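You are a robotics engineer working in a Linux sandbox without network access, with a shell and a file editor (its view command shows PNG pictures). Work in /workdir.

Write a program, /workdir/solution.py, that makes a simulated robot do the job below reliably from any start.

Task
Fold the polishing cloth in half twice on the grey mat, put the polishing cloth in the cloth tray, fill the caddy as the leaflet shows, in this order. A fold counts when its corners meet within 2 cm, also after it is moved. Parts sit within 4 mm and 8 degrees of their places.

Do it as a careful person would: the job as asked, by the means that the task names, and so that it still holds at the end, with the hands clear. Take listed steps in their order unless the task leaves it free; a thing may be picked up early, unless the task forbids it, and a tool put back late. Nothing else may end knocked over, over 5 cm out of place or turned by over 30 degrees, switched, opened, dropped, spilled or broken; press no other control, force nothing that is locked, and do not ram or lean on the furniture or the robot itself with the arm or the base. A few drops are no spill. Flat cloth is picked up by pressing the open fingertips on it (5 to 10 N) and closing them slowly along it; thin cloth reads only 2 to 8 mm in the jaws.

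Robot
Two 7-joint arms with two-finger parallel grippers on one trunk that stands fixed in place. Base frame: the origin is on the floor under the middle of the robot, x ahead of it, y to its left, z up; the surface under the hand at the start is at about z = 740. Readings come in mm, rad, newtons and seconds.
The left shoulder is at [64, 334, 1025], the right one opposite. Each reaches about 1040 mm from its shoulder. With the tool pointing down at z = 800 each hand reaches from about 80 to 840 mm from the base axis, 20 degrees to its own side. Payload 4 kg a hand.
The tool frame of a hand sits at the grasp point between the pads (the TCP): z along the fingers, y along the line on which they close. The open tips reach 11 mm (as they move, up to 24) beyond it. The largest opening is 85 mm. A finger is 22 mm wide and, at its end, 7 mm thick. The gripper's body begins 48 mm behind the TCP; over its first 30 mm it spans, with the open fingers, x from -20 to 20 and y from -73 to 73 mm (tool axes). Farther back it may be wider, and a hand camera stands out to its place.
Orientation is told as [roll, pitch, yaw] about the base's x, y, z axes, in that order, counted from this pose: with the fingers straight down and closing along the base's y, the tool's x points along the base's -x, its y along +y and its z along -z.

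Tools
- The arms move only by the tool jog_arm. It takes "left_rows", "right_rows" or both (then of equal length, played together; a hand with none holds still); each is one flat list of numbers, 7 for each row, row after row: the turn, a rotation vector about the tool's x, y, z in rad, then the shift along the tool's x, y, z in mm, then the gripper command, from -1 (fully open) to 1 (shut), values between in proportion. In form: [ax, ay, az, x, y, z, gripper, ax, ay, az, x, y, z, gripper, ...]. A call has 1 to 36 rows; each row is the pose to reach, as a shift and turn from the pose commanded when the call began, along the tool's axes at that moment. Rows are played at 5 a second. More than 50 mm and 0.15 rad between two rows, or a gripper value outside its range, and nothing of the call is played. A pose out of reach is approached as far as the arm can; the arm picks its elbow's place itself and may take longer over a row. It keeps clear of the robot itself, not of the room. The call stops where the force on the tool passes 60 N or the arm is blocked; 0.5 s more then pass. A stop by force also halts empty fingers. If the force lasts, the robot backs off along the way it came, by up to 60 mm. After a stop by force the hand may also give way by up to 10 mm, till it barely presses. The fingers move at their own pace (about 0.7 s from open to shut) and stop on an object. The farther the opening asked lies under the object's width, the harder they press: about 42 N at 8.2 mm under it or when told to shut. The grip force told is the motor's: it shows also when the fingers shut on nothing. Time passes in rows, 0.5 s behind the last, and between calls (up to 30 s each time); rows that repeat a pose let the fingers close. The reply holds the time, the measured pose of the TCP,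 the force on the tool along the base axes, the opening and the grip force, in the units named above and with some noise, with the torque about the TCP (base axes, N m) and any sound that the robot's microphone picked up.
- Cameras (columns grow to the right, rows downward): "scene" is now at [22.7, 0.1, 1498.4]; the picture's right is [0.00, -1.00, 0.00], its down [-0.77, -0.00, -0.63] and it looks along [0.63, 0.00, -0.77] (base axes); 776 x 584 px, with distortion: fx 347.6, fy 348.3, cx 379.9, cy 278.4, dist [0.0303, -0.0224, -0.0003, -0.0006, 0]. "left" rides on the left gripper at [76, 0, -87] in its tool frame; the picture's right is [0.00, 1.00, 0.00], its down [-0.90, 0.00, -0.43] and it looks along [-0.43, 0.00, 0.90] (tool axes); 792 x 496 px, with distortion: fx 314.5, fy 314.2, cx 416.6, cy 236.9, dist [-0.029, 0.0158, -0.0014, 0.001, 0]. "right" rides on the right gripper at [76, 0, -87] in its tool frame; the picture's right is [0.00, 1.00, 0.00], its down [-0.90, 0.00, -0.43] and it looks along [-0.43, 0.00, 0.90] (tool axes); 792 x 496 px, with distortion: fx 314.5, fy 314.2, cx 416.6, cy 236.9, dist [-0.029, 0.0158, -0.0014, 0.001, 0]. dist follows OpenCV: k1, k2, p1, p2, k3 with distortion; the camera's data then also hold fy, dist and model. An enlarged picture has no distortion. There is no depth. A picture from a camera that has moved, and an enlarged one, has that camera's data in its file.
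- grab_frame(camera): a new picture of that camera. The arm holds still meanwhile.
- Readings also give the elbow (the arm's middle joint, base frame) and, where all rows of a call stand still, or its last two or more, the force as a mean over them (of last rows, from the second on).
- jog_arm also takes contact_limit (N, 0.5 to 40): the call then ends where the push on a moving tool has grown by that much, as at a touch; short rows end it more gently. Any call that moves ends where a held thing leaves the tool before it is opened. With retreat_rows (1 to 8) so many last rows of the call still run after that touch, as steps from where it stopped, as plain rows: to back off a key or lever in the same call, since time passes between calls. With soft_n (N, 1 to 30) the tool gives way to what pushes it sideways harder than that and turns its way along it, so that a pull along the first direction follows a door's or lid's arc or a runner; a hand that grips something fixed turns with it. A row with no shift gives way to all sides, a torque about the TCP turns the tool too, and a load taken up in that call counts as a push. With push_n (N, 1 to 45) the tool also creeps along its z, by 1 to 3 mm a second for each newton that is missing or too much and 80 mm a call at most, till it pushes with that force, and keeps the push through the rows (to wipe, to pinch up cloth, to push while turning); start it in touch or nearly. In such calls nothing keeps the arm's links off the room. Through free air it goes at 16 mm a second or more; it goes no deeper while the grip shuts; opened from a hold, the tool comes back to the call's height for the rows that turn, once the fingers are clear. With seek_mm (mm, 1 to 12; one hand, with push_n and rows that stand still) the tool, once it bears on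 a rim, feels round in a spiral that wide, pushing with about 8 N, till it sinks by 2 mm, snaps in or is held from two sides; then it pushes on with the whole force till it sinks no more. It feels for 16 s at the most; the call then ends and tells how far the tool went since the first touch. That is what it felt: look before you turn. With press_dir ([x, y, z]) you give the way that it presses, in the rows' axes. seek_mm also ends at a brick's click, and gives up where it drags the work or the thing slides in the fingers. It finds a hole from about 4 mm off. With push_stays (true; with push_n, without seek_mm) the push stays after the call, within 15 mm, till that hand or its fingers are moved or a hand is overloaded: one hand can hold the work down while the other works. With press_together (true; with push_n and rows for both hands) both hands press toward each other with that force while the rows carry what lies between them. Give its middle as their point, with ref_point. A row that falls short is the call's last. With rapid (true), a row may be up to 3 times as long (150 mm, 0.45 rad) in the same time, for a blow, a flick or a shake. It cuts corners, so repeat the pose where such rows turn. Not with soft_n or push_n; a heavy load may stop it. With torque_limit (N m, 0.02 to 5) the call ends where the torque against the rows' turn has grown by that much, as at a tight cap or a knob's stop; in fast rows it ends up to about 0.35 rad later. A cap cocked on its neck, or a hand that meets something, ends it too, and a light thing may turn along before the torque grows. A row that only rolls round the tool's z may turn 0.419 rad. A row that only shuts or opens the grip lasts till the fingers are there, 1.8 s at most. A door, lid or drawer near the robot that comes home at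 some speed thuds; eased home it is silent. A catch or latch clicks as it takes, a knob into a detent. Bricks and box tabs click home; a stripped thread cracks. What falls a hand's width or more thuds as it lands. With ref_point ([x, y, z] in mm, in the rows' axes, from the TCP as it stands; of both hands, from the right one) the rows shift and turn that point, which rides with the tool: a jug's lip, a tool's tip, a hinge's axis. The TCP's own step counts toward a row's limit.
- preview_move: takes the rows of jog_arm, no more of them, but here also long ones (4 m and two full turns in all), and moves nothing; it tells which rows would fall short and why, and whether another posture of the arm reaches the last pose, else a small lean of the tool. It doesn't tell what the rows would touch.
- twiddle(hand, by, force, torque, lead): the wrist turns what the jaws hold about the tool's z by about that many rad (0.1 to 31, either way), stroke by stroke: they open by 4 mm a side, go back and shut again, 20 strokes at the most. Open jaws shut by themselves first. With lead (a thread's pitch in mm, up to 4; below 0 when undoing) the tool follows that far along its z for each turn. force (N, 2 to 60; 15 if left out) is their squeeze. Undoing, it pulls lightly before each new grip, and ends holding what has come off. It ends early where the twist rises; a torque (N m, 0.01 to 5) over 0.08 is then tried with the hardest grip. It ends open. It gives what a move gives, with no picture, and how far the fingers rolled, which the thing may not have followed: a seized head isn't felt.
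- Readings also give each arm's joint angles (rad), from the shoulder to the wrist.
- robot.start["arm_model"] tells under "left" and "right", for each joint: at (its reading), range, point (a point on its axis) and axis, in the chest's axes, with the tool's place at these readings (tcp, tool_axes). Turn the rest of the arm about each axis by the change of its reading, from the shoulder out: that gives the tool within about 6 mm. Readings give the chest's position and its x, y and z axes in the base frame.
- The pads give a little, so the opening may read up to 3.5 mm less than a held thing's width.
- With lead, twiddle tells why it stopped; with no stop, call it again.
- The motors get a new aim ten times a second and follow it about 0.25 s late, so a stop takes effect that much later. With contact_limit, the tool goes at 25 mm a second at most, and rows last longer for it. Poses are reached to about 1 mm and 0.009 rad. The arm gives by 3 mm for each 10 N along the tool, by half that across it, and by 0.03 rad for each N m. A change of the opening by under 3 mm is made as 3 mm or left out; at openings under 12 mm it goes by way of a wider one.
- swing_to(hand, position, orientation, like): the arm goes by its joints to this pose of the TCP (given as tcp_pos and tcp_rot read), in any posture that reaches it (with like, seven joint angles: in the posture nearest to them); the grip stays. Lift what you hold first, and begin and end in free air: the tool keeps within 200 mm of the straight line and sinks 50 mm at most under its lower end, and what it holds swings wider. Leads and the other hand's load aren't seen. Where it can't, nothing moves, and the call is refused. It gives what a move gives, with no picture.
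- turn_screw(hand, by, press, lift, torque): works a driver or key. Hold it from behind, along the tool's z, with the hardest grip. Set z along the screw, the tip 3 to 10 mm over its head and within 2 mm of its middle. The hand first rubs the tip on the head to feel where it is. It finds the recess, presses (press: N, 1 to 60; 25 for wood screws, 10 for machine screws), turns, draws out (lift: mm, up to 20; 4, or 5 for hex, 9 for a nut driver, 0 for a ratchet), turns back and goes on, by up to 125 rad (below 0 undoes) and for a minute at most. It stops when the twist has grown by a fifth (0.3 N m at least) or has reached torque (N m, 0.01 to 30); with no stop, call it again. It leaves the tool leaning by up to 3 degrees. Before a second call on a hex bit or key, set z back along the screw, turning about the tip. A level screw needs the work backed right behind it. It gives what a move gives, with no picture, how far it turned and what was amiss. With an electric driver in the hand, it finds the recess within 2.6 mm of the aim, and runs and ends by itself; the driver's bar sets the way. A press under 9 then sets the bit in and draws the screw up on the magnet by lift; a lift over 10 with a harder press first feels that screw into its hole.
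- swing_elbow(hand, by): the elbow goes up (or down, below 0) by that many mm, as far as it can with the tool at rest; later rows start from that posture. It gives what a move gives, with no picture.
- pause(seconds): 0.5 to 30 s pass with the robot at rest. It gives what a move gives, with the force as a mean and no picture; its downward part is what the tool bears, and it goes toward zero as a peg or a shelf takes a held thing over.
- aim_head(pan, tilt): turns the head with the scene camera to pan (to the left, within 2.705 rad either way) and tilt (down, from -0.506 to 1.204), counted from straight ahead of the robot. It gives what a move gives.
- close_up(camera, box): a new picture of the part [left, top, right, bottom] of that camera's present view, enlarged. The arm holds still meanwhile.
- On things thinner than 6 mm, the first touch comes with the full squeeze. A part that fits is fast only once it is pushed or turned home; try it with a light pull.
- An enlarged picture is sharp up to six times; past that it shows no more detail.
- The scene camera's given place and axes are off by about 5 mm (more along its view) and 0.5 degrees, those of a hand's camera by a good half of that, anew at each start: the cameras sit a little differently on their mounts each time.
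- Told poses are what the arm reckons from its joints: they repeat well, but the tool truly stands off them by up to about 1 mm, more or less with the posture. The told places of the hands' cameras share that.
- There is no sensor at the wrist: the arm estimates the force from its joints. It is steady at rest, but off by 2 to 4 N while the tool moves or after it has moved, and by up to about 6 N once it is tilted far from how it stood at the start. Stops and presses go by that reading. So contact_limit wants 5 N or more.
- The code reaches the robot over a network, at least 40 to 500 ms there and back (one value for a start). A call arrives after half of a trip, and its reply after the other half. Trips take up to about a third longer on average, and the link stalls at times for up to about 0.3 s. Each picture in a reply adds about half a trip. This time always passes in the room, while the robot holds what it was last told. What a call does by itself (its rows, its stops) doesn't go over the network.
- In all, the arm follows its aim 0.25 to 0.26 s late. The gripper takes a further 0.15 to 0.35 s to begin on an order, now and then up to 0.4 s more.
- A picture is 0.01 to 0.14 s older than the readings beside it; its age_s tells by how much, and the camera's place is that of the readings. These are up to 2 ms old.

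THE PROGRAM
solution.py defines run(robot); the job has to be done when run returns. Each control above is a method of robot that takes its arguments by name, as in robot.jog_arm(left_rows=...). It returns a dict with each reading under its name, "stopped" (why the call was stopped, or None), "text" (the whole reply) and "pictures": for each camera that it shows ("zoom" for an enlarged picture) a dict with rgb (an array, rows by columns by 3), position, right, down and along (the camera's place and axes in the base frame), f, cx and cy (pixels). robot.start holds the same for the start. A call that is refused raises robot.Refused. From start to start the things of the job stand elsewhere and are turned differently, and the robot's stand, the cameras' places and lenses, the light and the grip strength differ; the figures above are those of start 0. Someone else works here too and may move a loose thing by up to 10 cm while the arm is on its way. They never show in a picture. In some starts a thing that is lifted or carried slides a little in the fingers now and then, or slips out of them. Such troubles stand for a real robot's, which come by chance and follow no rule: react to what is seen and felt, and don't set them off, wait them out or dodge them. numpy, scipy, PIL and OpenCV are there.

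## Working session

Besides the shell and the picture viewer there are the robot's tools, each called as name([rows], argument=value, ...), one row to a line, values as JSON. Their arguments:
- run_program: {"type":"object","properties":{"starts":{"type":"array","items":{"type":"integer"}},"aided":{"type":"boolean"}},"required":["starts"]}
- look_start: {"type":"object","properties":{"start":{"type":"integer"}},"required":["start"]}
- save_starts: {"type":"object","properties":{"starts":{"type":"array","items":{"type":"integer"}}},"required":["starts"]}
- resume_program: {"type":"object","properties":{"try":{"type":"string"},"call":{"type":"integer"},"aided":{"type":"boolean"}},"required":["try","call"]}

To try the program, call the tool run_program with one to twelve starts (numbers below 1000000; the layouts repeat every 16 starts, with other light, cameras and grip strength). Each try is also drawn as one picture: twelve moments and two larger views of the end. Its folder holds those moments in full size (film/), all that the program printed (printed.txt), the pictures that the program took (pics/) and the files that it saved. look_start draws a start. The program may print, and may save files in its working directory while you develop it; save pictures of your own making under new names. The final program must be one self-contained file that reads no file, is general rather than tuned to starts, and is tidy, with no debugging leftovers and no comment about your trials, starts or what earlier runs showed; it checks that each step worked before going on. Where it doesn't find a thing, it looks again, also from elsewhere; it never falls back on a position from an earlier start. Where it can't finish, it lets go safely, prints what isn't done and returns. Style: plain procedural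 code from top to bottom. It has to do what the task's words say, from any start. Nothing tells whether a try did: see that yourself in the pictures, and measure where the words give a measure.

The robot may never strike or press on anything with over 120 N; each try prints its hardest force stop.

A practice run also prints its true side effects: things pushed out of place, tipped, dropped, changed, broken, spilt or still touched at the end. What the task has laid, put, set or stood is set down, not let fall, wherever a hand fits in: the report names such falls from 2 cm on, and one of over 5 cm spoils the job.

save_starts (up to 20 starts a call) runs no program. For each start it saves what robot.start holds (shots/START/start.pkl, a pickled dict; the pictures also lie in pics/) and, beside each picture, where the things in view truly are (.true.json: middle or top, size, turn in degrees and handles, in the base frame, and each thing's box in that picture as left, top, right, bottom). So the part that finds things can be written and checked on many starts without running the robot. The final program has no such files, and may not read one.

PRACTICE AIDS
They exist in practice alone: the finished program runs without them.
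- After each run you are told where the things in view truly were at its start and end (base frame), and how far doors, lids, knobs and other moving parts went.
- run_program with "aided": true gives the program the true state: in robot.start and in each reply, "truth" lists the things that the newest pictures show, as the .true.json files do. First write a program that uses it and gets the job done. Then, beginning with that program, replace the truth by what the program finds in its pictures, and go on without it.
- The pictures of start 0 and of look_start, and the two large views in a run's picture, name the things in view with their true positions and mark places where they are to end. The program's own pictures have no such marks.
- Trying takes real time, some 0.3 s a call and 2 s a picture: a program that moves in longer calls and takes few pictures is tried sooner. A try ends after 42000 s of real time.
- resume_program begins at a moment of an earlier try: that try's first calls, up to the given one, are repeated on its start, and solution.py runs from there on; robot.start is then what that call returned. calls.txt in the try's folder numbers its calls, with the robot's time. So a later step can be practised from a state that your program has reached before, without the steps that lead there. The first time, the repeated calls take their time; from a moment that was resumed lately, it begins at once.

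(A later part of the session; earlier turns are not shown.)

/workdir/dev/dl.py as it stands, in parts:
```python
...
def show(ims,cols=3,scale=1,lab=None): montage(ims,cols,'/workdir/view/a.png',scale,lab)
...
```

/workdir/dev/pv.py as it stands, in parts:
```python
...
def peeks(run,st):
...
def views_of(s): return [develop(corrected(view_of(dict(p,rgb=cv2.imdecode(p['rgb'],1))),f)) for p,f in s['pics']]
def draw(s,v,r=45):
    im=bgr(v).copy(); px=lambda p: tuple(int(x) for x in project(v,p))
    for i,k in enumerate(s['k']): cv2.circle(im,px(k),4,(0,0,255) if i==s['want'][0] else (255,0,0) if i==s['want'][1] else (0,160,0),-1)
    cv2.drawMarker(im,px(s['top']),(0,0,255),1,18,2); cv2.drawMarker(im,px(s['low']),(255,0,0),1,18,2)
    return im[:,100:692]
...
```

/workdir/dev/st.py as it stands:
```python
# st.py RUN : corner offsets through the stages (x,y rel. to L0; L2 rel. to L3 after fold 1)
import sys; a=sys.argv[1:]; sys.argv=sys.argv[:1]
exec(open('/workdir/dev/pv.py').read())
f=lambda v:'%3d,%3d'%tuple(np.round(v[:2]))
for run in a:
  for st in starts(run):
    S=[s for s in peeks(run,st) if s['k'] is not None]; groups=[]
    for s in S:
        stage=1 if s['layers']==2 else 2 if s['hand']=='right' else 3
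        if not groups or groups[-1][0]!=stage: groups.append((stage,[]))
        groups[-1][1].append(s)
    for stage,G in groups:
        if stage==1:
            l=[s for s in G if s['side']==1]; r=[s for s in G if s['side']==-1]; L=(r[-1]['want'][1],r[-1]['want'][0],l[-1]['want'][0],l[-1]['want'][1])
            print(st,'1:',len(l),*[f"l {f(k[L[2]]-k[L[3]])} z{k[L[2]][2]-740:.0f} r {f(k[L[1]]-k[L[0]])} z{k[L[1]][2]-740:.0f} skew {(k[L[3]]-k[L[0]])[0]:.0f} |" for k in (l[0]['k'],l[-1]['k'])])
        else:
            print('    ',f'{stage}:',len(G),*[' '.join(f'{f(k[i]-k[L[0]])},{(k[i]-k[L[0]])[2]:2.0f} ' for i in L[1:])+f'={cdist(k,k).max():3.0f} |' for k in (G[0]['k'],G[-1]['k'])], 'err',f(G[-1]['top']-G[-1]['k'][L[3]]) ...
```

```bash
cd /workdir; python3 dev/st.py 039 2>&1 | cut -c1-150
```

```text
1360 1: 2 l  -1, -8 z6 r  13,  2 z6 skew -19 | l   1, -3 z5 r   5,  5 z4 skew -16 |
     2: 2   0,  7, 7   11,-17, 0   12,-11,15 = 27 |  -1,  7, 7   10,-17, 0    5,-11,17 = 27 | err  -2,  6 mem   1, -6
     3: 3   2,  4, 6   21,-11, 5   18,  5,13 = 24 |   2,  4, 8   19,-12, 4    3, -1,18 = 24 | err   1,  4 mem  -1,  0
1362 1: 2 l -16,-12 z8 r   7, -2 z6 skew -7 | l   4,  2 z10 r  -1,  7 z9 skew -5 |
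     2: 3  -3, 14, 6   15,-25, 0    8,-15,11 = 43 |  -3, 14, 6   14,-24, 0   -4, -5,13 = 42 | err  -1, -1 mem  -1, -3
     3: 4   0, 13, 8   18, -4, 9    0, 22,15 = 32 |  -1,  9, 7   16,-21, 1   -1, -7,15 = 35 | err   1,  1 mem  -3, -2
1363 1: 8 l  -8,  7 z2 r  10,-19 z3 skew -5 | l   5, -3 z3 r  25, 20 z10 skew -22 |
     2: 1  27, 17, 2    7, -8, 6    6,-12,17 = 39 |  27, 17, 2    7, -8, 6    6,-12,17 = 39 | err   1,  2 mem   1, -5
     3: 5  30, 19, 2   19, -3,16   19,  0,25 = 36 |  17, 14, 2   -9, -8, 5   -4, -4,14 = 34 | err   2,  1 mem   0,  1
1364 1: 3 l  26,  7 z5 r -22,  9 z10 skew -11 | l   7,  8 z9 r -21,  9 z9 skew -31 |
     2: 3 -32, 18,-3  -18,  9, 1    3, 38,-3 = 40 | -30, 19,-4  -20,  6,-1  -10, 47, 1 = 48 | err -10,-30 mem -18, 15
     3: 2 -29, 19,-7  -20, 10, 1   -8, 59,-1 = 60 | -29, 19,-1  -24,  5, 3  -12, 52, 2 = 53 | err -11,-29 mem -29, 21
1365 1: 4 l  33, -3 z3 r -34, 13 z1 skew -25 | l  18,-10 z4 r -17,  3 z1 skew -40 |
     2: 1 -16,  4,-5    0, 15,12  -15, 19, 7 = 26 | -16,  4,-5    0, 15,12  -15, 19, 7 = 26 | err  -2,  0 mem -16, 20
     3: 3 -14,  2,-6    7, 21,10  -17, 32, 4 = 36 | -14,  5,-3  -10,  1,11  -18,  6,12 = 22 | err   1,  1 mem -14,  3
1366 1: 11 l  31, 25 z2 r  -2,  8 z1 skew -26 | l   7, -4 z20 r   5, -1 z23 skew -9 |
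     2: 2  -2, -1, 3    9, -3, 2   -2,  3, 3 = 13 |  -2, -1, 2    9, -3, 2    0,  0, 3 = 11 | err  -3,  0 mem  -1,  2
     3: 2  -3, -2, 5    9, -4, 4   -5, 17, 3 = 25 |  -3, -2, 3    7,-10, 1    0, -6, 3 = 13 | err  -3,  3 mem  -3,  1
1367 1: 11 l  14,308 z1 r   4,308 z1 skew -4 | l   1, -8 z6 r -16,  0 z1 skew -52 |
     2: 4 -19,  5, 0  -12,  3, 9   -3,-11, 8 = 24 | -20,  4, 0  -25,  2, 2  -18,  0, 9 = 25 | err  -1, -3 mem -13,  4
     3: 2 -18,  3, 0  -15,  4, 9  -23, 24, 9 = 34 | -18,  4, 0  -17, -2, 3  -21,  0, 8 = 22 | err  -1, -1 mem -20,  2
1369 1: 16 l  20, 19 z1 r -27,-13 z6 skew -57 | l   3,-35 z1 r -19,-12 z7 skew -54 |
1370 1: 5 l  17, -8 z6 r  -7, -1 z1 skew -9 | l   1,-10 z6 r  22,  1 z3 skew 1 |
     2: 4  22,  1, 2    9, -6, 8   19, -9,12 = 24 |  18,  1, 2    3, -7, 9    1, -8,14 = 23 | err   1,  2 mem   4,  1
     3: 4  21,  3, 2   10, -4,13   -6, 24,23 = 40 |  -1, -6, 2    9,-12, 6    3,-11,10 = 16 | err   0,  3 mem  -1,  0
1372 1: 5 l -11,314 z1 r -27,309 z4 skew -3 | l  -3, -2 z14 r   0, -6 z5 skew -27 |
     2: 3  -3, -2, 3   17, 14, 5   21, 45, 9 = 53 |  -7, -3, 0    5,  9, 5   12, 37, 7 = 45 | err  -9,-32 mem   5,  4
     3: 3  -4,  0, 3    8, 12, 6   14, 44, 6 = 48 |  -5, -1, 0    2,  0, 3   -1, 20, 7 = 22 | err  -8,-29 mem  -6, -7
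1373 1: 6 l   1,  2 z1 r  31, 15 z1 skew 61 | l   2,  2 z15 r  -5,  6 z11 skew 15 |
     2: 3  -6,  2, 3  -20, -8, 0   20,-20,13 = 44 |  -5,  2, 4  -24,  1, 0   15,-13,14 = 44 | err -18,  9 mem  -1,  1
     3: 2  -2, -1, 3  -22, -5, 0   11, -7,12 = 35 |  -4, -1, 2  -31, -3, 0  -22, -4, 8 = 31 | err   0, -2 mem -23, -5
1375 1: 2 l -10,-12 z1 r   1,  6 z4 skew -13 | l   3,  0 z3 r  -2, 11 z8 skew -12 |
     2: 3  -5, 10, 6    3,-15, 8   -6, -7,10 = 26 |  -5, 10, 6    3,-15, 8    0, -8,10 = 26 | err   1,  1 mem  -1,  0
     3: 2   3, 22, 7   17, -2, 7   14,  4,10 = 28 |   0, 20, 4    9, -5, 7   -1, -1, 9 = 27 | err   1,  0 mem  -1,  0
```

```bash
cd /workdir
cat > /tmp/t5.py <<'EOF'
import sys; sys.argv=sys.argv[:1]
exec(open('/workdir/dev/pv.py').read())
ims=[];lab=[]
for run,st in (('039',1360),('039',1362),('039',1366),('039',1370),('028',1352),('028',1344)):
    s=[s for s in peeks(run,st) if s['layers']==4 and s['hand']=='left'][0]
    for v in views_of(s):
        im=draw(s,v); ims.append(im[40:440,50:550]); lab.append(f"{st}:{s['n']}")
show(ims,cols=4,scale=.75,lab=lab)
EOF
python3 /tmp/t5.py
```

```text
(no output)
```

View /workdir/view/a.png

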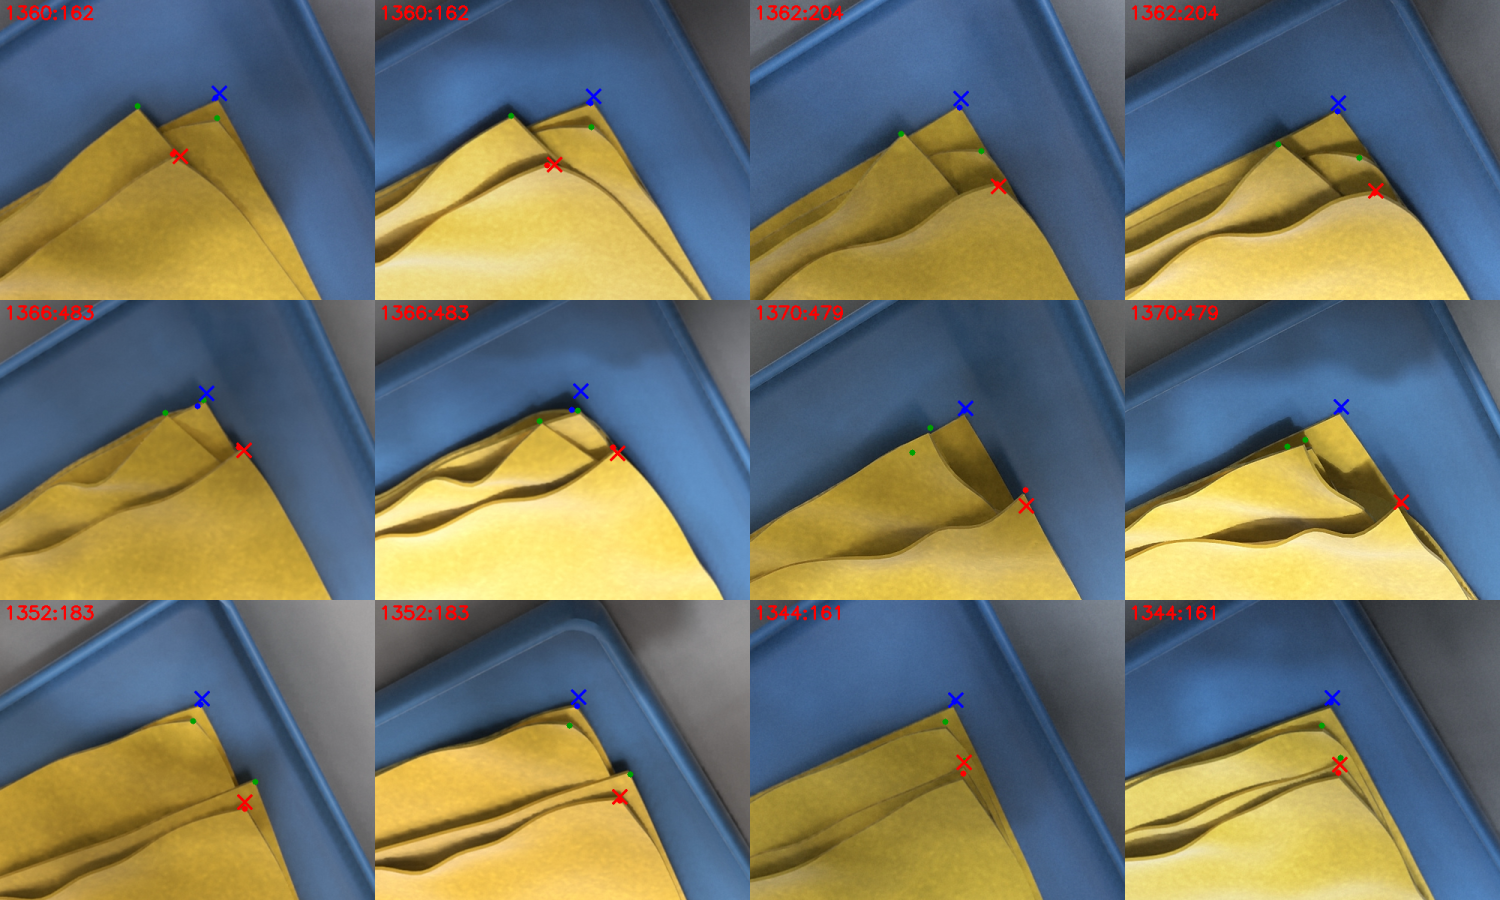

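```bash
cd /workdir && ls && wc -l src/*.py
```

```text
__pycache__
dev
pics
runs
shots
solution.py
src
start0
view
  253 src/a_core.py
  112 src/c_camera.py
  186 src/d_things.py
  122 src/e_paths.py
  323 src/f_parts.py
  664 src/g_cloth.py
  141 src/x_run.py
   65 src/z_dev.py
 1866 total
```

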